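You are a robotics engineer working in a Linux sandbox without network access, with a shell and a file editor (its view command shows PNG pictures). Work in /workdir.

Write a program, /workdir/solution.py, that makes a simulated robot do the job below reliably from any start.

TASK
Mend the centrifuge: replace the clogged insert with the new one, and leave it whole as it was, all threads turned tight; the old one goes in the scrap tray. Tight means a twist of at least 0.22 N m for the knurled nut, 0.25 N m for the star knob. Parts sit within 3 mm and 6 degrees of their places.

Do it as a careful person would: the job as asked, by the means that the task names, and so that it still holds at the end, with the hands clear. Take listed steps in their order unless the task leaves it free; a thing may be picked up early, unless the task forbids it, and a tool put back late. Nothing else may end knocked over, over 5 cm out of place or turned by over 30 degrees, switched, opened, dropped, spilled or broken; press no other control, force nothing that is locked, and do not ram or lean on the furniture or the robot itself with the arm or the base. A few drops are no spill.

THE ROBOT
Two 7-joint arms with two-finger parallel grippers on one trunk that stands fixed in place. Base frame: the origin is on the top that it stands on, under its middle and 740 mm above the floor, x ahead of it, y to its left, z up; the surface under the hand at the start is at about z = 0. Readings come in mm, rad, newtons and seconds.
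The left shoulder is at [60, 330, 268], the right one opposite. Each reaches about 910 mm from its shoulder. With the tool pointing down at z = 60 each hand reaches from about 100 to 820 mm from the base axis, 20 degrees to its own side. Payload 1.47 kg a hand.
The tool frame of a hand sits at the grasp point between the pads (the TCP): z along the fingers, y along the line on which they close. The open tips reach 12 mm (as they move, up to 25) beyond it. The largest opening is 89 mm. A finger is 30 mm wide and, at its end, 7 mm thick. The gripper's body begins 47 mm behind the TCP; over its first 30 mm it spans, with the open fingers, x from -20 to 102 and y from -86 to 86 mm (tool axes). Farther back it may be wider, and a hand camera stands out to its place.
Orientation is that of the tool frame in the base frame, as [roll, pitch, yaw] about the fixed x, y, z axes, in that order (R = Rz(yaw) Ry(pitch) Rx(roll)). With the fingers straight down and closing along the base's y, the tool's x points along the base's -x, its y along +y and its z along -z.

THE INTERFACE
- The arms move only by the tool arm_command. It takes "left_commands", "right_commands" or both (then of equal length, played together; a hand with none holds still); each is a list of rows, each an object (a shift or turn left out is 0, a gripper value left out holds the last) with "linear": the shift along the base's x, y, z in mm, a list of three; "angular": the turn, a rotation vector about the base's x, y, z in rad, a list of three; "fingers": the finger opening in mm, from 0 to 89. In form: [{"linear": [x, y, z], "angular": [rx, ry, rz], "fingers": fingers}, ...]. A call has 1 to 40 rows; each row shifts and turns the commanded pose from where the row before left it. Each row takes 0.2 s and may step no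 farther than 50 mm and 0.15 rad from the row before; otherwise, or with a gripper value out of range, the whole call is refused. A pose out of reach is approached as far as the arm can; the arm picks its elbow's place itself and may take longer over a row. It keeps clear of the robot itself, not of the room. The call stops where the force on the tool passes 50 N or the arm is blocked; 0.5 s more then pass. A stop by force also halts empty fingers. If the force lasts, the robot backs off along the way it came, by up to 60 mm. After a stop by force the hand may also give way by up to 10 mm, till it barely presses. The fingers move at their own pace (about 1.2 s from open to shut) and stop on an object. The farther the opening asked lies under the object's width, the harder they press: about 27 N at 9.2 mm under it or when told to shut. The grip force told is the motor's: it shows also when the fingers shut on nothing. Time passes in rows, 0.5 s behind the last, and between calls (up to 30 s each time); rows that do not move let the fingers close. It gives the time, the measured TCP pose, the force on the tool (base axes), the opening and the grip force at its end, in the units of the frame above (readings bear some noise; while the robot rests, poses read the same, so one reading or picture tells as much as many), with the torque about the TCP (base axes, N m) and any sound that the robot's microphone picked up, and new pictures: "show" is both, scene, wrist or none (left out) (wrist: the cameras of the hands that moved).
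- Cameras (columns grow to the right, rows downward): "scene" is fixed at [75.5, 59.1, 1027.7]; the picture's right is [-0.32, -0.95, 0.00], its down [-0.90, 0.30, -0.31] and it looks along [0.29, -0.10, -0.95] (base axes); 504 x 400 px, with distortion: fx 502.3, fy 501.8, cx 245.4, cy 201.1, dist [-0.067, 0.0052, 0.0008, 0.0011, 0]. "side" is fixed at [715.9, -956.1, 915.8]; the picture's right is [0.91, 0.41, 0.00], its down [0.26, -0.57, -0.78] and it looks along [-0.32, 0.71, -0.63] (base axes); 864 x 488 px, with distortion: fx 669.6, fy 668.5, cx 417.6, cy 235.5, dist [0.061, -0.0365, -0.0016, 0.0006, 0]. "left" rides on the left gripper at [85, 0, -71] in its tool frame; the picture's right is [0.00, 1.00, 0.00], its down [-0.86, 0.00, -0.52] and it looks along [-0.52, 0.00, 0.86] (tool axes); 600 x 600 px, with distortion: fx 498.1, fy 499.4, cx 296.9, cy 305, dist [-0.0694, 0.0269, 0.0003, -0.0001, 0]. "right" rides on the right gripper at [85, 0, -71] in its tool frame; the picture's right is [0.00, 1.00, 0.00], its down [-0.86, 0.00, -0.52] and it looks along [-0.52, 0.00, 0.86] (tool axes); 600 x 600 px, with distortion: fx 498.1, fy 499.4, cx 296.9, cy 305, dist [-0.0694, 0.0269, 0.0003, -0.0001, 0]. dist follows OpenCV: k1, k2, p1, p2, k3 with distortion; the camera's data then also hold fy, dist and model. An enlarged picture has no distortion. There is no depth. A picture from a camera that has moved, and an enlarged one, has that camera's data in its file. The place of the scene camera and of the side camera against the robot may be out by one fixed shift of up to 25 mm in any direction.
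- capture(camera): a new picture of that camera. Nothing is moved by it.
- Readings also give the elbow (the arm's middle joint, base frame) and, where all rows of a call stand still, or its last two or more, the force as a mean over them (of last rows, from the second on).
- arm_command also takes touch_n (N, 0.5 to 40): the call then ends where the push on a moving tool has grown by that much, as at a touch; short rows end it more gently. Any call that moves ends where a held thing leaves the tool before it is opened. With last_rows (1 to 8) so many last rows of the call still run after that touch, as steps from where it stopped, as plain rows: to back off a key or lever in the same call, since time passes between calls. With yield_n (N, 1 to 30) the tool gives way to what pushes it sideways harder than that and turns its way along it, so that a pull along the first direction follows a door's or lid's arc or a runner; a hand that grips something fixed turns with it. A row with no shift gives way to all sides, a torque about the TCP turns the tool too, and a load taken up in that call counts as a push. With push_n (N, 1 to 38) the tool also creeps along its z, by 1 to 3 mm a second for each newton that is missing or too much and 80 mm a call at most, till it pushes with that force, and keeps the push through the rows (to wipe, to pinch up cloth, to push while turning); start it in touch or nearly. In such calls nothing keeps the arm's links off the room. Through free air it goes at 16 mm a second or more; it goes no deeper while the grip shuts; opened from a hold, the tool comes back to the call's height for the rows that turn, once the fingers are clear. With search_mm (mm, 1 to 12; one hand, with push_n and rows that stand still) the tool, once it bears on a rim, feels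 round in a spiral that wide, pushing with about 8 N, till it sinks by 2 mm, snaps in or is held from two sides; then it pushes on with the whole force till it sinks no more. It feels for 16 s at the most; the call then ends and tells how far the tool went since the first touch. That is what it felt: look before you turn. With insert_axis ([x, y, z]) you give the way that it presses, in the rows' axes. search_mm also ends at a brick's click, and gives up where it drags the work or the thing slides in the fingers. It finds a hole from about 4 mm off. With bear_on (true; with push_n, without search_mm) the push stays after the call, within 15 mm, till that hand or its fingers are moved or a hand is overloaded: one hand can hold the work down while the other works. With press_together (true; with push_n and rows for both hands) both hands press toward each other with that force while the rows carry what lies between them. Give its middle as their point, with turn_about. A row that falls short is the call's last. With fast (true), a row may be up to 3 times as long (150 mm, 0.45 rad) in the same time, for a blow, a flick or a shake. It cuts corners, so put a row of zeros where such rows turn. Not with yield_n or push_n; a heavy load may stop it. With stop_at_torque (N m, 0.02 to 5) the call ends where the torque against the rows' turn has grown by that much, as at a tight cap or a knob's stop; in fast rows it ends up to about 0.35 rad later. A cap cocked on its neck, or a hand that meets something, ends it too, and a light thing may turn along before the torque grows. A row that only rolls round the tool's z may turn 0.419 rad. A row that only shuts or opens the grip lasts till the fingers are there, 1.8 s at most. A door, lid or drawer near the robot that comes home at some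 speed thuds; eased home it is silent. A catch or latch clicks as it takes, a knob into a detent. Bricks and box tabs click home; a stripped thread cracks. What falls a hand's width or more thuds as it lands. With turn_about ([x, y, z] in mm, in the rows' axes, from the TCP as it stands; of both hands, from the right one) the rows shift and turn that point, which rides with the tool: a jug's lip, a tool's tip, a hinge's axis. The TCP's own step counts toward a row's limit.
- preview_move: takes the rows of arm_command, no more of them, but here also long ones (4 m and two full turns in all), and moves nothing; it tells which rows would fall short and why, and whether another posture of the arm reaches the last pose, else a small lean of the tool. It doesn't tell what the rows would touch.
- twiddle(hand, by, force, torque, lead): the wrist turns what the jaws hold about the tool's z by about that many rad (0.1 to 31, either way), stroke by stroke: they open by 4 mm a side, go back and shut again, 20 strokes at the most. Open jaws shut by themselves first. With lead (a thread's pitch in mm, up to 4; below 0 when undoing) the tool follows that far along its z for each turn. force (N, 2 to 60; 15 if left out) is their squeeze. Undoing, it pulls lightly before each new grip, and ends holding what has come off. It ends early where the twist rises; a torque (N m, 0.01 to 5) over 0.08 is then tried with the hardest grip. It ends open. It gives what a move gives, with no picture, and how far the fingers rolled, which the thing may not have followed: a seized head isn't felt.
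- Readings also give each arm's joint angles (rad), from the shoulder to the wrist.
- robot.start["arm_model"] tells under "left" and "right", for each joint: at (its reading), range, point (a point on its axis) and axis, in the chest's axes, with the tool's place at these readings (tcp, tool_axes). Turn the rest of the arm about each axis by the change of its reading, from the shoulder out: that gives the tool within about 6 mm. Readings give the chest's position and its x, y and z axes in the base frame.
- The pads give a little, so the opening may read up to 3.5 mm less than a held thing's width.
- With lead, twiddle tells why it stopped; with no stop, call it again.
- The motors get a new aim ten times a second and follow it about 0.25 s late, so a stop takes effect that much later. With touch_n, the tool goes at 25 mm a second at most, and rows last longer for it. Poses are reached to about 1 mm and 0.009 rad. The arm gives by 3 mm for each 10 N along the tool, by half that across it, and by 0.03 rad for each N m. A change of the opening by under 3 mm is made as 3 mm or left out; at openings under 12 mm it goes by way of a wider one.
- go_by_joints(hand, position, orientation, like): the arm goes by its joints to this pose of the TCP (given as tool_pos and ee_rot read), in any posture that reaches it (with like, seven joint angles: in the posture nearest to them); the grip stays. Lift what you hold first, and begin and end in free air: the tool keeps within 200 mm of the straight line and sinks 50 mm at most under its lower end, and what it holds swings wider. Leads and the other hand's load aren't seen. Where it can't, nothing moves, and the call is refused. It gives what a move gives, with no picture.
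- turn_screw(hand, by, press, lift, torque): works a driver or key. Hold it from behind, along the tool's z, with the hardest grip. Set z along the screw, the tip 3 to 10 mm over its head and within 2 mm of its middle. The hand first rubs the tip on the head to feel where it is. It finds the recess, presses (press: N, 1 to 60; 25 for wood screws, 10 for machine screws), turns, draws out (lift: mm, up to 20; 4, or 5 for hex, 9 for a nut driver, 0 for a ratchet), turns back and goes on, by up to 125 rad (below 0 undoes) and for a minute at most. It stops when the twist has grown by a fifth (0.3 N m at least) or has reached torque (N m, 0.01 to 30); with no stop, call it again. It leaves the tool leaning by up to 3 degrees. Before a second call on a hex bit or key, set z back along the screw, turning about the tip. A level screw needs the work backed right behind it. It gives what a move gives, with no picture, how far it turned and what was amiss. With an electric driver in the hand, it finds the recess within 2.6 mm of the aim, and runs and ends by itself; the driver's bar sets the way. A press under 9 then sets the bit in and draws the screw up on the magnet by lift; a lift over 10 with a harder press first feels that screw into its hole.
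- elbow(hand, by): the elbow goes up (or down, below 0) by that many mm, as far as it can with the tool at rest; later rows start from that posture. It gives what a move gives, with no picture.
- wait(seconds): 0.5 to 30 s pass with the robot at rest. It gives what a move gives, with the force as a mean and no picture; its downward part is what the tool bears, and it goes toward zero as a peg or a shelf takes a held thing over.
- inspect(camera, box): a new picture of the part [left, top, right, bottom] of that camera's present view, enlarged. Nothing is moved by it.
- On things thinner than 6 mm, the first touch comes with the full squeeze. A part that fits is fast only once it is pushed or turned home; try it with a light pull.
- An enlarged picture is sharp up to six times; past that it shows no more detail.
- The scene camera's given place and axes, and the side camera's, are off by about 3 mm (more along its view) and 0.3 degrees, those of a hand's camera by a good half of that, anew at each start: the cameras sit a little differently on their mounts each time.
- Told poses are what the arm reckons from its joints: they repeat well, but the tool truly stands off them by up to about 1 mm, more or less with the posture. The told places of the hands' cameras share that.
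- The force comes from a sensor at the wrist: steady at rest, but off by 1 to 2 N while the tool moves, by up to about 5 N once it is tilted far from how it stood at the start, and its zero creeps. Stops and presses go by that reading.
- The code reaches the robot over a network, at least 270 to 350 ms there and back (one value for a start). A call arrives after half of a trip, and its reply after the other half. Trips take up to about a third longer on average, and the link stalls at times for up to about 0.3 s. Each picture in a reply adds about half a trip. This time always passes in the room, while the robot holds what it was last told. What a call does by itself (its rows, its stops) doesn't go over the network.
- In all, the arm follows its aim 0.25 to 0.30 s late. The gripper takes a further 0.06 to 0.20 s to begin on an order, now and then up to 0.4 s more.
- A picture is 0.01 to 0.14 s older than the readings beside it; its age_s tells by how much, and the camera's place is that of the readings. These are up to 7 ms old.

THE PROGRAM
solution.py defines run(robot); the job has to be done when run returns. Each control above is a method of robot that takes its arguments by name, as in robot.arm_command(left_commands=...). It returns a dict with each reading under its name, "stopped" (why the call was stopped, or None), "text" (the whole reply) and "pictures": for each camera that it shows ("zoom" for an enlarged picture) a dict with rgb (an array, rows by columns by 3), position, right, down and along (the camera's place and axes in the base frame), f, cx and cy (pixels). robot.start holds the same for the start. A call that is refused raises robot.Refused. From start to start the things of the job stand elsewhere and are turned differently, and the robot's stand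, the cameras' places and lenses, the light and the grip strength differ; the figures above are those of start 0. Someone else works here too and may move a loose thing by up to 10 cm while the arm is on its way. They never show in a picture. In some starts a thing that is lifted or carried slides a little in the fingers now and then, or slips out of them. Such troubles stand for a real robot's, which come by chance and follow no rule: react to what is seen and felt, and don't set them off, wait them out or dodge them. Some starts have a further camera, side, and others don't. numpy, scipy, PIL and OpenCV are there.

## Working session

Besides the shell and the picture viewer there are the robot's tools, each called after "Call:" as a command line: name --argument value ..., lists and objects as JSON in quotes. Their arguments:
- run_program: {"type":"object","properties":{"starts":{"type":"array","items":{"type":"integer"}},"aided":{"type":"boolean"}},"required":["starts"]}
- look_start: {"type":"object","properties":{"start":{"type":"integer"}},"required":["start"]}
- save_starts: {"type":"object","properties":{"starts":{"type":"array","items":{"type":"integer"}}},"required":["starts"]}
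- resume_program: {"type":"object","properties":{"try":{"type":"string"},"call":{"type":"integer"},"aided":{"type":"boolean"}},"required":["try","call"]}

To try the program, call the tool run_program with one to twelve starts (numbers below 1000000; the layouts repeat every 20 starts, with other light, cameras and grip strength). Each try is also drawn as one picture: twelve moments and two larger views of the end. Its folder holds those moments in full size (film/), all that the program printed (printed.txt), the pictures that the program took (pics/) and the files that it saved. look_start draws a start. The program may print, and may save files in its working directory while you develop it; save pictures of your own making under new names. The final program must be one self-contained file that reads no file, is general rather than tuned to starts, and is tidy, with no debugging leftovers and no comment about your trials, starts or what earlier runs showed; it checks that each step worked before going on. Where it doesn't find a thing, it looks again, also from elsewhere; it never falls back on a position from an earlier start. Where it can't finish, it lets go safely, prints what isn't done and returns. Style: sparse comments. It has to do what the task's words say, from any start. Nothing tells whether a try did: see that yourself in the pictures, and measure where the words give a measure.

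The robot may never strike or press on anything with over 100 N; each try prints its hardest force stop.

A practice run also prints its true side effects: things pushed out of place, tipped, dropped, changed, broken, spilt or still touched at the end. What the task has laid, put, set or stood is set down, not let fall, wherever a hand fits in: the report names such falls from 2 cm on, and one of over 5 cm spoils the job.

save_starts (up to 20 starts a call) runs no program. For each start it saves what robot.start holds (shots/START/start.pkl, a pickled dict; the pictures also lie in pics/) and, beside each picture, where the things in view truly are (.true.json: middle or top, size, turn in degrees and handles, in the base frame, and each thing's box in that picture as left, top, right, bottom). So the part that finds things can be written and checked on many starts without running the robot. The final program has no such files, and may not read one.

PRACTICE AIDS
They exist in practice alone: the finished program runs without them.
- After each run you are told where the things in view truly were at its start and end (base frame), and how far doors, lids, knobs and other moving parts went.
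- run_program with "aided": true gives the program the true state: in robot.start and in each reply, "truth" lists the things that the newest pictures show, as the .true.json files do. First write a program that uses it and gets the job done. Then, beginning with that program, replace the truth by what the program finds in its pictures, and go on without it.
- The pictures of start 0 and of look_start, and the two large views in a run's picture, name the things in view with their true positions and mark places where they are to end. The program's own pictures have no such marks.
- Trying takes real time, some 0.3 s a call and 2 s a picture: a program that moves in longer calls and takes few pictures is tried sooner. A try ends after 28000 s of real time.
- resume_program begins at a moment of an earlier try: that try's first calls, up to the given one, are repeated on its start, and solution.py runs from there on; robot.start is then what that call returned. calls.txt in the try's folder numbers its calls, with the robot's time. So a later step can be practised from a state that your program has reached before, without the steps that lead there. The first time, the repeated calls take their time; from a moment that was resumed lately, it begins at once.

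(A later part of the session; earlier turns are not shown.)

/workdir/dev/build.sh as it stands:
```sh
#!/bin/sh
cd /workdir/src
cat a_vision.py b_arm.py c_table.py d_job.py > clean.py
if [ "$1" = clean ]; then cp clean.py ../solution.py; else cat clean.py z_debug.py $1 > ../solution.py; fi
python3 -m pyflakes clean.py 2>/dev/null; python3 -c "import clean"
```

```bash
cd /workdir; dev/build.sh; cat src/d_job.py
```

```text
# ---------------------------------------------------------------- the job

class Job:
    SURE, FOUND, PLAIN = 0.4, 0.52, 0.57  # edge support: where a part is expected, anywhere, and beyond doubt
    SURVEY = ((330, 230), (380, 0), (430, -250), (400, -480))
    ELSEWHERE = ((230, 80), (520, 120), (260, -180), (580, -380), (250, 330), (280, -620))

    def __init__(self, robot):
        self.hand, self.helper = Hand(robot, "right"), Hand(robot, "left")
        self.parts = make_parts()
        *self.stack, self.old, self.new = self.parts
        self.cone = self.stack[-1]
        self.table = Table(self.parts)
        self.rooms, self.seats, self.azimuths, self.earlier = {}, {}, {}, {}
        self.stance, self.failed = (np.zeros(3), 0.0), []
        self.steps = ([("take off", self.park, part) for part in self.stack] + [("scrap", self.scrap, self.old)]
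                      + [("fit", self.install, part) for part in [self.new] + self.stack[::-1]])

    def run(self):
        self.stow(self.helper)
        self.persist(self.survey)
        self.plan()
        while self.steps:
            self.persist(*self.steps[0][1:])
            self.steps.pop(0)
        self.stow(self.hand)

    def persist(self, step, *part):
        self.failed, trouble = [], None
        for _ in range(14):
            try:
                if trouble and part:
                    self.recover(*part, trouble)
                return step(*part)
            except Mishap as mishap:
                trouble = mishap
                self.failed.append(self.stance)
                print(f"{trouble}; looking again")
        raise Failure(trouble)

    def give_up(self):
        """Puts down whatever is held and takes the hands away."""
        for hand in (self.hand, self.helper):
            with suppress(Mishap, Failure):
                self.back_off(hand)
                if hand.load:
                    self.stand(hand, hand.load.grasp)
            with suppress(Mishap, Failure):
                if hand.load:
                    hand.feel(0, 5)
                    hand.release(hand.grasp.opening)
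                self.stow(hand)

    # ---- getting about

    def travel(self, hand, stances, tilt, hover=0.0, opening=None):
        """Goes to above the first (tcp, azimuth) that the arm can get to; tells whether there was one."""
        def failures(stance):
            return sum(gap(tcp, stance[0]) < 40 and abs(azimuth - stance[1]) < 40 for tcp, azimuth in self.failed) // 2

        def attempt(way_out):
            for tcp, azimuth in sorted(stances, key=failures)[:12]:
                for poses in self.table.routes(hand, tcp + hover * UP, azimuth, tilt, opening):
                    if hand.can_follow(poses, (tcp, azimuth, tilt), (at(tcp, max(tcp[2], way_out)), azimuth, tilt)):
                        self.stance = tcp, azimuth
                        hand.follow(poses, opening)
                        if not slanted(tilt):
                            hand.raise_elbow()
                        return True
            return False

        hand.unwind(1.8)
        if attempt(260) or attempt(0):
            return True
        return any((hand.unwind(1.0) or self.work_free(hand)) and attempt(0) for _ in range(2 if stances else 0))

    def work_free(self, hand):
        """Frees an arm that is too folded or stretched to rise, or too near the mast to turn; tells whether it did."""
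        here, azimuth, tilt = hand.position, hand.azimuth, hand.tilt
        ways = [[(here + 15 * UP, azimuth, 0.7 * tilt), (here + 120 * UP, azimuth, 0.0)]] * slanted(tilt)
        if gap(here, hand.shoulder) > 520 or gap(here, Table.POSTS[0]) < 200:
            inward = unit(at(hand.shoulder + 380 * heading(-25 * hand.sign) - here, 0))
            for aside in (0, -40, 40, -75, 75):
                ways += self.table.routes(hand, here + 150 * spin(aside) @ inward, azimuth, tilt)
        way = next((poses for poses in ways if hand.can_follow(poses)), None)
        if way:
            hand.follow(way)
        return bool(way)

    def stow(self, hand):
        bearing = 70.0 if hand is self.helper else -25.0
        goal = at(hand.shoulder + 430 * heading(bearing), 420)
        roll = np.clip(hand.azimuth - hand.neutral(hand.position), -140, 140)
        stances = [(goal, hand.neutral(goal) + r) for r in (roll, roll / 2, 0)]
        if gap(hand.position, goal) > 20 and not self.travel(hand, stances, 0.0):
            raise Failure(f"the {hand.side} arm cannot be put aside")

    def overlook(self, xy, height=420):
        """A picture straight down on a place."""
        hand, point = self.hand, at(xy, 0)
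        far = np.clip(gap(point, hand.shoulder) - 36, 250, 590)
        goals = [at(hand.shoulder + r * heading(hand.bearing(point) - aside), height)
                 for aside in (0, 12, 24) for r in (far, (far + 420) / 2, 420)]
        opening = None if hand.load else 89
        if not self.travel(hand, [(goal, hand.neutral(goal)) for goal in goals], -31.0, opening=opening):
            raise Mishap("no view of the table can be reached")
        hand.rest()
        view = hand.look()
        return view.without(hand.load.shape, hand.carried) if hand.load else view

    def over_spindle(self, part, foot, hover):
        hand, grasp = self.hand, part.grasp
        relief = self.table.relief([part], spindle=False)
        azimuths = self.table.azimuths(hand, at(foot, part.seat), grasp, relief) if grasp.tilt else [hand.neutral(foot)]
        azimuths.sort(key=lambda azimuth: abs(azimuth - self.azimuths.get(grasp.tilt, azimuth)))
        stances = [(grasp.tcp(at(foot, part.seat), a), a) for a in azimuths]
        if not self.travel(hand, stances, grasp.tilt, hover, None if hand.load else grasp.opening):
            raise Mishap(f"there is no way to the spindle for the {part.name}")
        self.azimuths.setdefault(grasp.tilt, hand.azimuth)

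    def back_off(self, hand):
        """Lifts the hand out of whatever it was at; lets go of a part that is stuck."""
        if hand.grasp and not hand.load:
            hand.fingers(hand.grasp.opening)
        z = hand.position[2]
        if z < 380 and not hand.feel(z + 25, 15) and hand.load:
            hand.load.pose = hand.carried
            hand.release(hand.grasp.opening)
        elif z < 380 and hand.position[2] < z + 15:
            hand.settle(hand.position + [20, 30 * hand.sign, 0])  # out from under the other arm

    # ---- finding things

    def survey(self):
        hand, table = self.hand, self.table
        views, knobs = [], []
        for spots in (self.SURVEY, self.ELSEWHERE):
            for spot in spots:
                views.append(self.overlook(spot))
                knobs.append(self.find_knob(views[-1]))
            knob = max(knobs, key=lambda pose: pose.support)
            self.set_axis(knob)
            table.tray, self.new.pose = self.find_tray(views), self.find_upright(views, self.new, 0.72)
            if knob.support > 0.5 and table.tray and self.new.pose:
                break
        else:
            raise Mishap("the centrifuge, the new insert and the scrap tray were not all found")
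        self.earlier = {spot: table.blanked(view, []) for spot, view in zip(self.SURVEY + self.ELSEWHERE, views)}
        above = min(views, key=lambda view: gap(view.eye, table.axis))
        table.chart(views, match([table.blanked(above, [])], PLATE, upright(table.axis), 5))
        self.over_spindle(self.stack[0], table.axis, 55)
        middle, round_about = hand.azimuth - hand.wrist, []
        hand.go(at(table.axis, 250))
        for turn in (-120, 0, 120):
            hand.roll(middle + turn - hand.azimuth)
            hand.rest()
            round_about.append(hand.look())
        knob = calibrate(round_about, knob)
        if knob.support < self.SURE:
            hand.mount[:] = 0
            raise Mishap("the star knob does not show on the centrifuge")
        self.set_axis(knob)

    def set_axis(self, knob):
        self.table.axis = at(knob.foot, 0)
        for part in self.stack + [self.old]:
            part.pose = upright(at(knob.foot, part.seat), knob.yaw)

    @staticmethod
    def find_knob(view):
        """The knob, where it sits on the outer cover."""
        fits = []
        for cover in sweep(view, COVER, upright(at(view.eye, COVER_SEAT)), 300, 3):
            knob = match([view], KNOB, upright(at(cover.foot, KNOB_SEAT)), 8, count=1)
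            cover = refine([view.without(KNOB, knob)], COVER, cover)
            fits.append(replace(knob, support=min(knob.support, cover.support) * (gap(knob.foot, cover.foot) < 5)))
        return max(fits, key=lambda pose: pose.support)

    def find_tray(self, views):
        fits = []
        for view in views:
            yellow = (view.green - np.median(view.green) > 0.22) & (view.warmth > np.median(view.warmth))
            count, _, stats, middles = cv2.connectedComponentsWithStats(np.uint8(yellow & ~view.covered))
            if count > 1 and stats[1:, 4].max() > 4000:
                middle = view.on_level(middles[1 + stats[1:, 4].argmax()], 15)[0]
                fit = match([view], TRAY, upright(at(middle, 0)), 45)
                fits.append(replace(fit, support=fit.support * min(1, 0.3 + support(view, TRAY, fit)[1])))
        return max([fit for fit in fits if fit.support > self.PLAIN], key=lambda pose: pose.support, default=None)

    def find_upright(self, views, part, least):
        views = [self.table.blanked(view, [part, self.hand.load]) for view in views]
        fits = [match([view], part.shape, upright(at(view.eye, 0)), 320, count=4) for view in views]
        return max([fit for fit in fits if fit.support > least], key=lambda pose: pose.support, default=None)

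    def find_on_spindle(self, part):
        """The best fit of a part that slid down the spindle, or caught on its tip or its shoulder."""
        hand, axis, views = self.hand, self.table.axis, []
        for roll in (-45, 45):
            if not self.travel(hand, [(at(axis, SPINDLE_TIP + 60), hand.neutral(axis) + roll)], 0.0, opening=89):
                raise Mishap("no view of the spindle can be reached")
            hand.rest()
            views.append(hand.look())
        half = (SPINDLE_TIP - part.seat) / 2
        fits = [match(views, part.shape, upright(at(axis, part.seat + half)), half + 2, "xyz",
                      np.array([UP, 0.03 * hand.axes[:, 1]]))]
        if part.seat + part.shape.mouth < NUT_SEAT:
            fits += match_hanging(views, part.shape, at(axis, NUT_SEAT + 10), [8])
        fits += match_hanging(views, part.shape, at(axis, SPINDLE_TIP), [8, 22, 38])
        fits = [fit for fit in fits if self.table.on_spindle(fit) and fit.foot[2] > part.seat - 3]
        return max(fits, key=lambda fit: fit.support, default=upright(axis))

    def leads(self, part, spot):
        """Where a lost part may be, by a look from above: standing somewhere, or where the table has changed."""
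        view, shape = self.table.blanked(self.overlook(spot), [part, self.hand.load]), part.shape
        fits = [match([view], shape, upright(at(view.eye, 0)), 320, count=4)]
        fits[0].support -= 0.1
        if spot in self.earlier:
            places = view.blobs(view.change_since(self.earlier[spot]), shape)
            fits += [match_fallen([view], shape, at(place, 0), 10 + 0.6 * shape.radius) for place in places[:4]]
        fits = sorted([fit for fit in fits if fit.support > self.SURE], key=lambda fit: -fit.support)
        return [fit.place(shape.height / 2 * UP) for fit in fits]

    def examine(self, part, place):
        """The best fit of a part at a place, by two close looks."""
        hand, table = self.hand, self.table
        aside = (45 + part.shape.radius / 2) * heading(hand.bearing(place) + 90)
        views = [table.blanked(self.overlook(place + side, 220 + part.shape.height), [part, hand.load])
                 for side in (aside, -aside)]
        floor = TRAY_FLOOR * table.in_tray(upright(at(place, 0)))
        pose = match_fallen(views, part.shape, at(place, floor), 10 + 0.6 * part.shape.radius)
        if table.in_fitting(pose.place(part.shape.height / 2 * UP)):
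            return replace(pose, support=0.0)
        if pose.lean < 6 and pose.foot[2] < floor + 4:
            return Pose(at(pose.foot, floor), spin(pose.yaw), pose.support)
        return pose

    def sightings(self, part):
        """Yields fits of a lost part, from the likeliest place to the last."""
        last, axis, examined = part.pose, self.table.axis, []
        spots = [tuple(last.foot[:2]), *self.SURVEY, *self.ELSEWHERE]
        if not self.hand.load:
            spots.insert(0 if gap(last.foot, axis) < 90 and last.foot[2] > 20 else 1 if last.foot[2] > 100 else 5, None)
        part.pose = upright(at(axis, SPINDLE_TIP - part.shape.mouth))  # keeps the hand clear, should it hang there
        for spot in spots:
            if spot is None:
                yield self.find_on_spindle(part)
                continue
            for place in self.leads(part, spot):
                if all(gap(place, other) > 10 for other in examined):
                    examined.append(place)
                    yield self.examine(part, place)

    def search(self, part):
        least = self.FOUND if part.shape.radius < 25 else self.SURE - 0.04  # little else passes for a large part
        best = replace(part.pose, support=least)
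        try:
            for pose in self.sightings(part):
                best = max(best, pose, key=lambda fit: fit.support)
                if best.support > self.PLAIN + 0.05 * np.clip(len(self.failed) - 1, 0, 2):
                    break
        finally:
            part.pose = best
        if best.support == least:
            raise Failure(f"the {part.name} is lost")

    def sight(self, hand, part, reach, free="xy"):
        """Looks for a part close to where it should be."""
        pose = match([hand.look()], part.shape, part.pose, reach, "xyz" if free == "xy" and hand.tilt > 10 else free)
        if pose.support < self.SURE or np.linalg.norm(pose.foot - part.pose.foot) > reach + 4:
            raise Mishap(f"the {part.name} is not where it was")
        if free == "xy":
            pose.foot[2] = part.pose.foot[2]
        part.pose = pose
        return pose

    def sight_load(self, hand):
        """Measures how the part sits in the fingers."""
        part, expected = hand.load, hand.carried
        pads = expected.own(hand.position + (finger_reach(hand.opening) - 6) * hand.axes[:, 2])[2]
        pose = match_held(hand.look(), part.shape, expected, np.clip(pads, 2, part.shape.height - 5))
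        if pose.support > self.SURE:
            hand.carry(part, pose)
            if pose.axes[:, 2] @ expected.axes[:, 2] < np.cos(np.radians(8)):
                hand.level_load()
                raise Swing(f"the {part.name} has swung in the fingers")

    def recover(self, part, trouble):
        """Gets the hands clear and brings the places of the things round about up to date."""
< truncated lines 291-324 >
... for spot in self.spots(part, [(hand, part.grasp)], stripped)[:1]:
                room = part.grasp.room(spot, table.azimuths(hand, spot, part.grasp, stripped)[0])
                self.rooms[part] = [np.vstack([room, spot + part.shape.radius * heading(np.arange(0, 360, 30))])]

    def spots(self, part, uses, relief):
        """Free places for a part that spare as much of the planned room as can be."""
        for count, space in ((2, 35), (1, 35), (1, 15), (0, 35), (0, 15)):
            needed = [room for key, rooms in self.rooms.items() if key is not part for room in rooms[:count]]
            spots = self.table.free_spots(part, uses, needed, relief, space)
            if spots:
                return spots
        return []

    # ---- taking and putting

    def pick_up(self, hand, part, grasp, margin=8):
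        """Takes a loose part; tells whether there was a way to it."""
        free = "xy" if self.table.stands_free(part) else "xyzabc"
        level = part.shape.extent(part.pose)[1] + (45 if grasp.tilt else 55)
        hover = level - part.foot(grasp)[2] - grasp.height
        if not self.travel(hand, self.table.approaches(hand, part, grasp, margin), grasp.tilt, hover, grasp.opening):
            self.table.shunned.append(part.pose.foot)
            return False
        hand.grasp, part.setbacks = grasp, min(part.setbacks, 2)
        if not hand.feel(level, 6):
            raise Mishap(f"something stands in the way to the {part.name}")
        self.sight(hand, part, 15, free)
        if part.shape is KNOB and not part.tumbled:
            hand.roll(nearest(part.pose.yaw, hand.azimuth, 60) - hand.azimuth)
        tcp = grasp.tcp(part.foot(grasp), hand.azimuth)
        hand.settle(at(tcp, hand.position[2]))
        if not hand.feel(tcp[2], 5):
            if not part.tumbled or hand.position[2] > tcp[2] + 15:
                raise Mishap(f"the fingers met something at the {part.name}")
            hand.go(hand.position + 3 * UP)
        if not part.tumbled:
            self.sight(hand, part, 5, free)
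            hand.settle(grasp.tcp(part.foot(grasp), hand.azimuth))
        hand.close_on(part, part.pose)
        if self.table.on_spindle(part.pose):
            self.lift_off(hand)
        else:
            hand.go(hand.position + (20 + part.shape.height * part.tumbled) * UP, 10)
        if part.pose.lean > 8:
            hand.level_load()
            self.sight_load(hand)
        return True

    def set_down(self, hand, spots, relief):
        """Puts the held part down on the first spot that can be reached."""
        part, grasp, floor = hand.load, hand.grasp, spots[0][2]
        stances = [stance for spot in spots for stance in self.table.landings(hand, spot, relief)[:12 // len(spots)]]
        if not self.travel(hand, stances, grasp.tilt, 30):
            raise Mishap(f"there is no way to put the {part.name} down")

        def height():
            return min(part.shape.extent(hand.carried)[0], hand.position[2] - grasp.height + grasp.low) - floor

        self.sight_load(hand)
        touch = hand.position[2] - height()
        hand.feel(touch - 6, 4, [(touch - 7, touch + 8)])
        if height() > 4:
            self.sight_load(hand)
            if height() > (4 if hand.carried.lean < 20 else 12):
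                raise Mishap(f"something is under the {part.name}")
        rolls = part.shape is CONE and 55 < hand.carried.lean < hand.CONE_ROLLS + 3
        if rolls:
            hand.tip_load()
        pose = hand.carried
        part.pose, part.setbacks = upright(at(pose.foot, floor), pose.yaw) if pose.lean < 60 or rolls else pose, 0
        hand.release(grasp.opening)
        self.sight(hand, part, 6 + pose.lean / 5, "xyzabc" if part.tumbled else "xy")
        hand.go(at(hand.position, max(part.shape.extent(part.pose)[1] + 40, hand.position[2] + 20)), 20)

    def stand(self, hand, wanted):
        """Stands the held part where the working hand can take it again with the wanted grasp."""
        relief = self.table.relief([hand.load])
        spots = self.spots(hand.load, {(hand, hand.grasp), (self.hand, wanted)}, relief)
        if not spots:
            raise Failure(f"there is no room for the {hand.load.name}")
        self.set_down(hand, spots[:4], relief)

    def take_off(self, part):
        """Lifts the topmost part off the spindle."""
        hand, grasp, foot = self.hand, part.grasp, part.pose.foot
        self.over_spindle(part, foot, SPINDLE_TIP + 35 - part.seat - grasp.height + 25 * bool(grasp.tilt))
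        hand.grasp = grasp
        tcp = grasp.tcp(foot, hand.azimuth)
        hand.settle(at(tcp, hand.position[2]))
        if not hand.feel(tcp[2], 6):
            raise Mishap(f"the fingers met something at the {part.name}")
        seen = self.sight(hand, part, 4, "xyz")
        self.seats.setdefault(part.shape, seen.foot)
        part.pose = replace(seen, foot=at(seen.foot if grasp.tilt else self.table.axis, foot[2]))
        hand.settle(grasp.tcp(part.pose.foot, hand.azimuth))
        if part.torque:
            self.unscrew(part)
        else:
            hand.close_on(part, part.pose)
        self.lift_off(hand)

    @staticmethod
    def lift_off(hand):
        part = hand.load
        clear = hand.position[2] + max(SPINDLE_TIP + 20 - part.shape.extent(hand.carried)[0], 12)
        if not hand.feel(clear if part.pose.lean > 6 else hand.position[2] + 10, 14):
            raise Mishap(f"the {part.name} does not come off")
        hand.go(at(hand.position, clear), 20)

    def put_on(self, part):
        """Lowers the held part over the spindle, feeling round where it catches; tells whether it came to rest."""
        hand, seat = self.hand, self.seats[part.shape]
        self.over_spindle(part, seat, SPINDLE_TIP + 20 - part.seat)
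        self.sight_load(hand)
        hand.settle(hand.position + at(seat, SPINDLE_TIP + 15) - hand.carried.foot)
        rest, mouth = part.seat + 10 * bool(part.torque), part.shape.mouth
        deepest, offsets = hand.position + 10 * UP, []
        while True:
            above = hand.position[2] - hand.carried.foot[2]
            hand.feel(rest + above - 5, 5, [(above + NUT_SEAT - mouth - 5, above + SPINDLE_TIP - mouth + 6),
                                            (above + rest - 5, above + rest + 6)])
            deeper = hand.position[2] < deepest[2] - 1
            if deeper and rest + 2.2 < hand.carried.foot[2] < rest + 12:
                self.sight_load(hand)
            if hand.carried.foot[2] < rest + (2.2 if deeper or offsets else 5):
                part.pose = replace(hand.carried, foot=at(self.table.axis, hand.carried.foot[2]))
                return True
            if deeper:
                deepest = hand.position
                offsets = [r * heading(720 * k / n) for r, n in ((1.3, 5), (2.8, 9)) for k in range(n)]
            elif offsets:
                hand.go(hand.position + 3 * UP)
                hand.settle(at(deepest + offsets.pop(0), hand.position[2]))
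            else:
                return False

    # ---- threads

    def stroke_ends(self, part):
        """The lowest and highest azimuth for a grip that the wrist allows."""
        middle = self.hand.azimuth - self.hand.wrist
        if part.shape is not KNOB:
            return middle - 150, middle + 150
        return nearest(part.pose.yaw, middle - 128, 60), nearest(part.pose.yaw, middle + 128, 60)

    def is_threaded(self):
        """Tries the held part with a light pull."""
        hand, z = self.hand, self.hand.position[2]
        hand.send([{"linear": [0, 0, 3.5]}, {}])
        caught = hand.position[2] < z + 1.4
        if caught:
            hand.send([{"linear": [0, 0, -3.5]}])
        return caught

    def unscrew(self, part):
        hand = self.hand
        for _ in range(16):
            low, high = self.stroke_ends(part)
            hand.roll(low - hand.azimuth)
            hand.close_on(part, part.pose)
            if not hand.roll(high - low, PITCH * (high - low) / 360):
                raise Mishap(f"the {part.name} does not turn")
            part.pose = hand.carried
            if part.pose.foot[2] > part.seat + 6.5 and not self.is_threaded():
                return
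            hand.release(part.grasp.opening)
        raise Mishap(f"the {part.name} does not come off its thread")

    def turn_over(self, part):
        """The nut looks the same from both sides, but has only one that takes the thread."""
        self.lift_off(self.hand)
        self.stand(self.hand, part.grasp)
        part.pose = Pose(part.pose.place(part.shape.height * UP), part.pose.axes * [1, -1, -1])
        self.set_free(part, part.grasp)

    def start_thread(self, part):
        """Turns the held part onto its thread; tells whether it took."""
        hand = self.hand
        for attempt in range(4):
            hand.go(hand.position + 2 * UP)
            low, high = self.stroke_ends(part)
            hand.roll(high - hand.azimuth)
            hand.feel(hand.position[2] - 12, 3, [(0, 400)])
            if not attempt and hand.carried.foot[2] < part.seat + 4:
                self.turn_over(part)
                raise Mishap(f"the {part.name} slid over its thread")
            hand.roll(low - high, pace=12, push_n=4, stop_at_torque=0.15)
            hand.send([{"linear": [0, 0, 1.2]}])
            part.pose = hand.carried
            if self.is_threaded():
                return True
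        return False

    def screw_down(self, part):
        """Tight is where a fresh grip meets the full twist at once again. The last nip makes up for the spring-back."""
        hand, stops = self.hand, 0
        for _ in range(20):
            hand.release(part.grasp.opening)
            low, high = self.stroke_ends(part)
            hand.roll(high - hand.azimuth)
            hand.settle(part.grasp.tcp(at(self.table.axis, part.pose.foot[2]), 0))
            hand.close_on(part, part.pose)
            if stops == 2:
                hand.roll(-part.nip, pace=part.nip / 3.5)
                part.pose = hand.carried
                return
            pace = 4 if stops else 8 if part.pose.foot[2] < part.seat + 3.5 else 23
            if hand.roll(low - high, PITCH * (low - high) / 360, pace, stop_at_torque=part.torque):
                stops = 0
            else:
                stops = stops + 1 if high - hand.azimuth < 30 else 1
            part.pose = hand.carried
        raise Mishap(f"the {part.name} does not get tight")

    # ---- the steps

    def park(self, part):
        hand = self.hand
        if not hand.load and self.table.stacked(part.pose):
            self.take_off(part)
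        if hand.load:
            self.stand(hand, part.grasp)
        self.set_free(part, part.grasp)

    def scrap(self, part):
        hand, table = self.hand, self.table
        if not hand.load and table.in_tray(part.pose):
            return
        spot, relief = at(table.tray.foot, TRAY_FLOOR), table.relief([part])
        if not hand.load and table.stacked(part.pose):
            self.take_off(part)
        if not hand.load or not table.azimuths(hand, spot, hand.grasp, relief):
            self.fetch(part, replace(part.grasp, opening=82, tilt=0))
        self.set_down(hand, [spot], relief)
        table.tray = self.find_tray([self.overlook(spot)]) or table.tray
        if not table.in_tray(part.pose):
            raise Mishap(f"the {part.name} is not in the tray")

    def shift(self, part, wanted):
        """Puts a part somewhere that leaves room for the wanted grasp; tells whether there was a way to it."""
        relief = self.table.relief([part])
        for margin, hand, grasp in product((8, 4), (self.hand, self.helper), part.grasps()):
            uses = [(hand, grasp), (self.hand, wanted)]
            if self.table.approaches(hand, part, grasp, margin) and self.spots(part, uses, relief):
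                self.stow(self.hand if hand is self.helper else self.helper)
                if self.pick_up(hand, part, grasp, margin):
                    self.stand(hand, wanted)
                    self.stow(self.helper)
                    return True
        return False

    def make_room(self, part):
        """Moves the nearest loose part away from one that cannot be got at."""
        table = self.table
        self.rooms[part.name] = [at(part.middle, 0) + 70 * heading(np.arange(0, 360, 30))]
        loose = [other for other in self.parts if other is not part and not table.on_spindle(other.pose)
                 and not table.in_tray(other.pose) and gap(other.middle, part.middle) < other.shape.radius + 110]
        if not any(self.shift(other, other.grasp) for other in sorted(loose, key=lambda o: gap(o.middle, part.middle))):
            part.setbacks += 1
            raise Mishap(f"there is no way to the {part.name}")

    def set_free(self, part, wanted):
        """Gets a loose part onto its foot, a quarter turn at a time, and onto the open table."""
        for _ in range(4):
            if self.table.stands_free(part):
                return
            if not self.shift(part, wanted):
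                self.make_room(part)
        raise Mishap(f"the {part.name} does not stand")

    def fetch(self, part, grasp):
        """Gets a part into the hand, square and with the given grasp."""
        hand = self.hand
        if hand.load and hand.grasp != grasp:
            self.stand(hand, grasp)
        if hand.load:
            return
        if self.table.stacked(part.pose):
            self.take_off(part)
            return
        for _ in range(3):
            self.set_free(part, grasp)
            if self.pick_up(hand, part, grasp):
                return
            if not self.shift(part, grasp):
                self.make_room(part)
        raise Mishap(f"there is no way to the {part.name}")

    def install(self, part):
        hand, axis = self.hand, self.table.axis
        if not hand.load and not part.torque and self.table.stacked(part.pose) and part.pose.foot[2] < part.seat + 2:
            return
        self.fetch(part, part.grasp)
        if not self.put_on(part) or part.torque and not self.start_thread(part):
            self.lift_off(hand)
            self.stand(hand, part.grasp)
            raise Mishap(f"the {part.name} does not go on")
        if part.torque:
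            self.screw_down(part)
        hand.release(part.grasp.opening)
        part.pose = seated = upright(at(axis, part.seat), part.pose.yaw)
        if abs(self.sight(hand, part, 4, "xyz").foot[2] - self.seats[part.shape][2]) > 2.5:
            raise Mishap(f"the {part.name} is not home")
        part.pose = seated
        hand.go(at(hand.position, max(SPINDLE_TIP + 45, hand.position[2] + 25)), 30)


def run(robot):
    job = Job(robot)
    try:
        job.run()
        print("The centrifuge is mended.")
    except (Failure, Mishap, robot.Refused) as trouble:
        print(f"Stopped: {trouble}. Not done:", ", ".join(f"{verb} the {part.name}" for verb, _, part in job.steps))
        job.give_up()
```

```bash
cd /workdir; cat src/b_arm.py; cat src/z_debug.py
```

```text
# ---------------------------------------------------------------- arms

class Mishap(Exception):
    """A step went wrong; it may be tried again after a new look."""


class Swing(Mishap):
    """The held part has turned in the fingers; nothing else has changed."""


class Failure(Exception):
    """The job cannot be carried on."""


def orient(azimuth, tilt=0.0):
    """Tool axes. The camera trails the azimuth; a tilt leans the fingers toward it, camera underneath."""
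    return Rotation.from_euler("yz", [-tilt, azimuth], degrees=True).as_matrix() @ np.diag([-1.0, 1.0, -1.0])


def heading(degrees):
    angle = np.radians(degrees)
    return np.stack([np.cos(angle), np.sin(angle), 0 * angle], axis=-1)


def pointing(azimuth, tilt):
    return heading(azimuth) * np.sin(np.radians(tilt)) - UP * np.cos(np.radians(tilt))


def slanted(tilt):
    """Tells whether a tilt leaves the wrist only some of its azimuths."""
    return not -35 < tilt <= 10


def nearest(angle, to, period=360.0):
    return to + (angle - to + period / 2) % period - period / 2


def gripper_points(opening):
    """Points that fill out the gripper, its camera and the wrist, in tool axes."""
    tip, half = finger_reach(opening), opening / 2
    boxes = [(-15, 15, half + 13, tip - 42, tip), (-20, 20, half + 42, -80, tip - 42), (-36, 36, 45, -150, -80),
             (-58, -30, 25, -120, -83), (33, 85, 20, -120, -90), (69, 108, 24, -98, -82), (85, 98, 24, -80, -67),
             (-48, 48, 48, -300, -150)]
    points = []
    for x0, x1, y, z0, z1 in boxes:
        steps = [np.linspace(a, b, int((b - a) / 12) + 2) for a, b in ((x0, x1), (-y, y), (z0, z1))]
        grid = np.stack(np.meshgrid(*steps), axis=-1).reshape(-1, 3)
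        points.append(grid[((grid == grid.min(axis=0)) | (grid == grid.max(axis=0))).any(axis=1)])
    return np.vstack(points)


class Hand:
    TILTS = -58, 45
    CONE_ROLLS = 100  # the lean up to which the cone can be rolled onto its foot

    def __init__(self, robot, side):
        self.robot, self.side = robot, side
        self.sign = 1 if side == "left" else -1
        self.shoulder = np.array([60.0, 330.0 * self.sign, 268.0])
        self.reading = robot.start
        self.mount = np.zeros(3)
        self.load = self.hold = self.grasp = None
        self.azimuth = self.neutral(self.position) + self.wrist
        self.resync()

    def read(self, name):
        return np.array(self.reading[f"{self.side}_{name}"], float)

    @property
    def position(self):
        return self.read("tool_pos")

    @property
    def axes(self):
        return Rotation.from_euler("xyz", self.read("ee_rot")).as_matrix()

    @property
    def opening(self):
        return float(self.read("opening"))

    @property
    def wrist(self):
        """The last joint's angle, counted like the azimuth."""
        return self.sign * np.degrees(self.read("joint angles")[6])

    @property
    def carried(self):
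        """Where the held part is, by the last look at it."""
        return Pose(self.position + self.axes @ self.hold.foot, self.axes @ self.hold.axes)

    def carry(self, part, pose):
        self.load, self.hold = part, Pose((pose.foot - self.position) @ self.axes, self.axes.T @ pose.axes)

    def load_at(self, tilt):
        """How the held part would lie about the TCP at azimuth zero."""
        axes = orient(0, tilt)
        return Pose(axes @ self.hold.foot, axes @ self.hold.axes)

    def level_load(self):
        """Plans to stand the held part, or let it tip onto its foot; failing that, to lay it on its side."""
        shape, axis = self.load.shape, self.hold.axes[:, 2]
        tilt = np.degrees(np.arctan2(-axis[0], -axis[2]))
        slack = self.CONE_ROLLS if shape is CONE else 0.7 * np.degrees(np.arctan2(shape.radius, shape.height / 2))
        if abs(tilt - np.clip(tilt, *self.TILTS)) > slack:
            tilt -= (125 if shape is CONE else 90) * np.sign(tilt)
        grasp = replace(self.grasp, low=0, tilt=float(np.clip(tilt, *self.TILTS)))
        self.grasp = replace(grasp, low=max(-shape.extent(self.load_at(grasp.tilt))[0] - grasp.height, 0))

    def bearing(self, point):
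        return np.degrees(np.arctan2(point[..., 1] - self.shoulder[1], point[..., 0] - self.shoulder[0]))

    def neutral(self, point):
        """The azimuth that has the wrist in mid-range."""
        return self.bearing(point) + 180 * self.sign

    def reaches(self, tcp, azimuth, tilt):
        along = pointing(azimuth, tilt)
        way = tcp - 247 * along - self.shoulder
        lengthwise = (way * along).sum(axis=-1)
        across = np.sqrt((way ** 2).sum(axis=-1) - lengthwise ** 2)
        return (np.hypot(across - 76, lengthwise) < 615) & (np.hypot(way[..., 0], way[..., 1]) > 190)

    def forearm(self, tcp, azimuth, tilt):
        """Middles and radii of two discs that hold the forearm's underside when the tool is slanted."""
        wrist = tcp - 247 * pointing(azimuth, tilt)
        inward = heading(self.bearing(wrist) + 180)
        return [(wrist + back * inward - drop * UP, radius) for back, drop, radius in ((70, 55, 72), (140, 20, 85))]

    def points(self, opening=None):
        """The gripper and its load, in tool axes."""
        points = gripper_points(self.opening if opening is None else opening)
        if self.load:
            shape = self.load.shape
            hull = [r * heading(a) + z * UP for a in range(0, 360, 20) for r in (shape.radius, shape.radius / 2)
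                    for z in (0, shape.height / 2, shape.height)]
            points = np.vstack([points, self.hold.place(np.array(hull))])
        return points

    def resync(self):
        axes = self.axes
        self.azimuth = nearest(np.degrees(np.arctan2(-axes[0, 1], axes[1, 1])), self.azimuth)
        self.tilt = np.degrees(np.arctan2(-axes[2, 0], -axes[2, 2]))
        self.aim = axes

    def send(self, rows, **options):
        """Plays rows; tells whether all of them ran."""
        for i in range(0, len(rows), 40):
            self.reading = self.robot.arm_command(**{f"{self.side}_commands": rows[i:i + 40]}, **options)
            if self.reading["stopped"]:
                break
        done = not self.reading["stopped"]
        if self.load and self.read("gripper_force") < 8:
            self.reading = self.robot.wait(seconds=0.6)
        if self.load and self.opening < self.grasp.width - 6:
            part, self.load = self.load, None
            part.pose = self.carried
            self.azimuth = self.neutral(self.position) + self.wrist
            self.resync()
            raise Mishap(f"the {part.name} slipped out of the fingers")
        return done

    def rows(self, poses, step=45.0, turn=8.0):
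        rows, last, aim = [], np.r_[self.position, self.azimuth, self.tilt], self.aim
        for pose in poses:
            way = np.r_[pose] - last
            count = int(max(np.linalg.norm(way[:3]) / step, np.hypot(*way[3:]) / turn)) + 1
            for i in range(1, count + 1):
                axes = orient(*(last + way * i / count)[3:])
                vector = Rotation.from_matrix(axes @ aim.T).as_rotvec()
                rows.append({"linear": (way[:3] / count).tolist(), "angular": vector.tolist()})
                aim = axes
            last = last + way
        return rows

    def can_follow(self, poses, *more):
        rows = self.rows(poses[:1] + poses[:0:-max(len(poses) // 12, 1)][::-1] + list(more), 400, 60)
        return "every row is in reach" in self.robot.preview_move(**{f"{self.side}_commands": rows})["text"]

    def follow(self, poses, fingers=None, step=45.0):
        """Goes through poses of (position, azimuth, tilt) in free air."""
        rows = self.rows(poses, step)
        if fingers is not None:
            rows[0]["fingers"] = fingers
        done = self.send(rows + [{}])
        goal, self.azimuth, self.tilt = poses[-1]
        self.aim = orient(self.azimuth, self.tilt)
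        astray = Rotation.from_matrix(self.axes @ self.aim.T).magnitude()
        if not done or astray > 0.04 or np.linalg.norm(self.position - goal) > 8:
            self.azimuth = self.neutral(self.position) + self.wrist
            self.resync()
            raise Mishap(f"the {self.side} arm did not arrive")

    def go(self, goal, step=45.0):
        self.follow([(goal, self.azimuth, self.tilt)], step=step)

    def settle(self, goal):
        """A fine correction that gives up where it meets something."""
        for slack in (0.6, 0.9):
            way = goal - self.position
            count = int(np.linalg.norm(way) / 5) + 1
            rows = [{"linear": (way / count).tolist()}] * count + [{}]
            if np.linalg.norm(way) > slack and not self.send(rows, touch_n=5):
                return

    def raise_elbow(self):
        """Slanted grasps leave the elbow swung out, which costs reach."""
        aside = heading(self.bearing(self.position - 247 * self.axes[:, 2]) + 90)
        if abs(aside @ (self.read("elbow") - self.shoulder)) > 60:
            with suppress(self.robot.Refused):
                self.reading = self.robot.elbow(hand=self.side, by=150)

    def unwind(self, limit):
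        """Takes the arm back to its plain posture if it has wound round beyond the limit; tells whether it had."""
        if np.abs(self.read("joint angles")[[2, 4]]).max() < limit:
            return False
        self.feel(450, 15)
        bearing = self.bearing(self.position)
        goal = at(self.shoulder + 400 * heading(bearing), 450)
        angles = Rotation.from_matrix(orient(self.neutral(goal))).as_euler("xyz")
        with suppress(self.robot.Refused):
            self.reading = self.robot.go_by_joints(hand=self.side, position=goal.tolist(), orientation=angles.tolist(),
                                                   like=[-self.sign * np.radians(bearing), -0.2, 0, 1.8, 0, 1.6, 0])
            self.azimuth = self.neutral(goal)
            self.resync()
        return True

    def feel(self, z, force, slow=()):
        """Goes straight to height z unless it touches something; it creeps through the height bands in slow."""
        here, sign = self.position[2], np.sign(z - self.position[2])
        rows = []
        while sign * (z - here) > 0.05:
            ahead = [sign * ((low if sign > 0 else high) - here) for low, high in slow]
            creep = any(low - 0.1 <= here <= high + 0.1 for low, high in slow)
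            length = min([1.5 if creep else 20.0, abs(z - here)] + [a for a in ahead if a > 0.1])
            rows.append({"linear": [0, 0, sign * length]})
            here += sign * length
        return self.send(rows, touch_n=force) if rows else True

    def roll(self, degrees, rise=0.0, pace=23.0, **options):
        """Turns about the upright while rising by so much; tells whether it got to the end."""
        if abs(degrees) < 1:
            return True
        count = int(abs(degrees) / pace) + 1
        row = {"linear": [0, 0, rise / count], "angular": [0, 0, np.radians(degrees / count)]}
        start = self.wrist
        try:
            done = self.send([row] * count, **options)
        except self.robot.Refused:
            if pace <= 8:
                raise
            return self.roll(degrees, rise, 8.0, **options)
        if not done:
            yaw = np.degrees(np.arctan2(-self.axes[0, 1], self.axes[1, 1]))
            degrees = nearest(yaw, self.azimuth + self.wrist - start) - self.azimuth
        self.azimuth += degrees
        self.aim = spin(degrees) @ self.aim
        return done

    def tip_load(self):
        """Rolls the held part on its rim toward its foot; it swivels in a loosened grip."""
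        pose = self.carried
        arc = np.radians(np.linspace(pose.lean, 50, 7))[:, None]
        path = self.load.shape.radius * (np.sin(arc) * UP - np.cos(arc) * unit(at(pose.axes[:, 2], 0)))
        self.send([{"fingers": self.grasp.width - 3.0}])
        self.send([{"linear": step.tolist()} for step in np.vstack([-UP, np.diff(path, axis=0)])] + [{}])

    def rest(self):
        self.send([{}] * 3)

    def fingers(self, opening):
        self.send([{"fingers": float(opening)}])

    def close_on(self, part, pose):
        self.fingers(0)
        if not -3.5 < self.opening - self.grasp.width < (8 if part.shape is KNOB else 2.5):
            raise Mishap(f"the fingers missed the {part.name}")
        self.carry(part, pose)

    def release(self, opening):
        self.load = None
        self.fingers(opening)

    def look(self):
        picture = self.robot.capture(camera=self.side)["pictures"][self.side]
        return View(picture, self.position, self.axes, self.opening, self.mount)


# ================= DEBUG
import traceback, time as _time, pickle as _pickle, sys as _sys
_LOG = open("log.txt", "w")
_S = {"t": 0, "n": 0, "truth": {}, "views": []}
def _r(a, k=1): return np.round(np.array(a, float), k).tolist()
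def log(*a):
    _LOG.write("%.0f #%d " % (_S["t"], _S["n"]) + " ".join(str(x) for x in a) + "\n"); _LOG.flush()
class _Robot:
    def __init__(s, r): s.r = r; s.start = r.start; s.Refused = r.Refused
    def __getattr__(s, k):
        f = getattr(s.r, k)
        def call(**kw):
            try: out = f(**kw)
            except s.r.Refused as e:
                log("REFUSED", k, str(e)[:200]); raise
            if _S["t"] > _S.get("cap_t", 2200): raise TimeoutError("debug cap")
            _S["n"] += 1; _S["t"] = out.get("t", _S["t"]); who = "<".join(_sys._getframe(i).f_code.co_name for i in (2, 3, 4))
            if k == "arm_command":
                side = "left" if "left_commands" in kw else "right"
                extra = [l for l in out["text"].split("\n") if not l.startswith(("left", "right", "chest", "t:", "stopped"))]
                log(" ", side[0], who, len(kw[side + "_commands"]), out[side + "_tool_pos"], "q7 %.0f" % np.degrees(out[side + "_joint angles"][6]), *(["q", np.degrees(out[side + "_joint angles"][:5]).round().astype(int).tolist()] if "attempt" in who else []), "F", out[side + "_contact_force"], "Tz", out[side + "_ft_torque"][2],
                    "w", out[side + "_opening"], out[side + "_gripper_force"], (out["stopped"] or "")[:90], extra or "")
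            elif k == "go_by_joints": log("  JOINTS", out["stopped"], np.degrees(out[kw["hand"] + "_joint angles"]).round())
            elif k == "elbow": log("  elbow", out[kw["hand"] + "_elbow"], out[kw["hand"] + "_tool_pos"])
            elif k == "preview_move" and "every row is in reach" not in out["text"]: log("  preview", out["text"][:260].replace("\n", " "))
            elif k == "capture":
                _S["cap"] = _S["n"]
                _S["truth"] = {t["name"]: t for t in out.get("truth", []) if "centre" in t}
            return out
        return call
def _fmt(x):
    if isinstance(x, Part): return x.name
    if isinstance(x, Pose): return "P(%s y%.0f l%.0f s%.2f)" % (_r(x.foot, 2), x.yaw, x.lean, x.support)
    if isinstance(x, Hand): return x.side
    if isinstance(x, Grasp): return "G(%.0f %.1f t%.0f)" % (x.width, x.low, x.tilt)
    if isinstance(x, (float, np.floating)): return "%.1f" % x
    if isinstance(x, np.ndarray) and x.size < 5: return str(_r(x))
    if isinstance(x, (bool, int, str, type(None), np.bool_)): return str(x)
    if isinstance(x, Lathe) or x is TRAY: return next(k for k, v in globals().items() if v is x)
    return "."
def _wrap(owner, name, enter=True):
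    f = getattr(owner, name) if owner else globals()[name]
    static = owner and isinstance(owner.__dict__[name], staticmethod)
    def g(*a, **k):
        args = [_fmt(x) for x in a]
        if enter: log(">", name, *[x for x in args if x != "."])
        try: out = f(*a, **k)
        except (Mishap, Failure) as e:
            log("!", name, e); raise
        if out is not None or not enter: log("<", name, *([] if enter else [x for x in args if x != "."]), "=", _fmt(out))
        return out
    if owner: setattr(owner, name, staticmethod(g) if static else g)
    else: globals()[name] = g
for _n in "survey plan pick_up set_down take_off put_on unscrew start_thread screw_down park scrap shift install recover search stand fetch give_up set_free turn_over make_room work_free".split():
    if hasattr(Job, _n): _wrap(Job, _n)
for _n in "travel find_knob find_tray find_upright find_on_spindle is_threaded examine".split():
    if hasattr(Job, _n): _wrap(Job, _n, False)
_wrap(None, "calibrate", False)
_look = Hand.look
def _look2(self):
    v = _look(self); v.number = _S["cap"]
    _S["views"].append(dict(n=v.number, side=self.side, tcp=v.tcp, tool=v.tool, opening=v.opening, told=v.told, mount=self.mount.copy(), truth=_S["truth"], fits=[]))
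    return v
Hand.look = _look2
def _fit_logger(f, held):
    def g(views, shape, pose, *a, **k):
        out = f(views, shape, pose, *a, **k)
        who = _sys._getframe(1).f_code.co_name
        if who.startswith("sight"):
            log("  ", who, _fmt(shape), _fmt(out), "d", _r(out.foot - pose.foot, 2))
            names = {KNOB: "knob", COVER: "outer", COLLAR: "collar", NUT: "nut", BOWL: "rotor", CONE: "cone", INSERT: "insert"}
            mid = out.place(shape.height / 2 * UP)
            ts = [(np.linalg.norm(np.array(t["centre"]) - mid), n, t) for n, t in _S["truth"].items() if names.get(shape, "?") in n]
            if ts:
                _, n, t = min(ts, key=lambda x: x[0]); log("      truth", n, "err", _r(mid - np.array(t["centre"])))
            _S["views"][-1]["fits"].append((_sys._getframe(2).f_code.co_name, who, _fmt(shape), pose.foot, pose.axes, out.foot, out.axes, out.support))
        return out
    return g
_fallen = match_fallen
def match_fallen(views, shape, spot, reach):
    out = _fallen(views, shape, spot, reach)
    log("   fallen", len(views), _r(spot, 0), _fmt(out), "truth", [(t["centre"], t["tilt"]) for t in _S["truth"].values() if gap(t["centre"], spot) < 40 and "tray" not in t["name"]])
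    return out
match, match_held = _fit_logger(match, False), _fit_logger(match_held, True)
_run = run
def run(robot):
    _init = Job.__init__
    def init(self, r): _init(self, r); _S["job"] = self
    Job.__init__ = init
    try: _run(_Robot(robot))
    except Exception:
        log(traceback.format_exc()); print(traceback.format_exc()[-700:])
    j = _S["job"]
    log("mount", _r(j.hand.mount, 2), "axis", j.table.axis)
    _pickle.dump(dict(views=_S["views"], fixed=j.table.fixed.astype(np.int16), mount=j.hand.mount, axis=j.table.axis), open("dump.pkl", "wb"))
    print("t", _S["t"])
```

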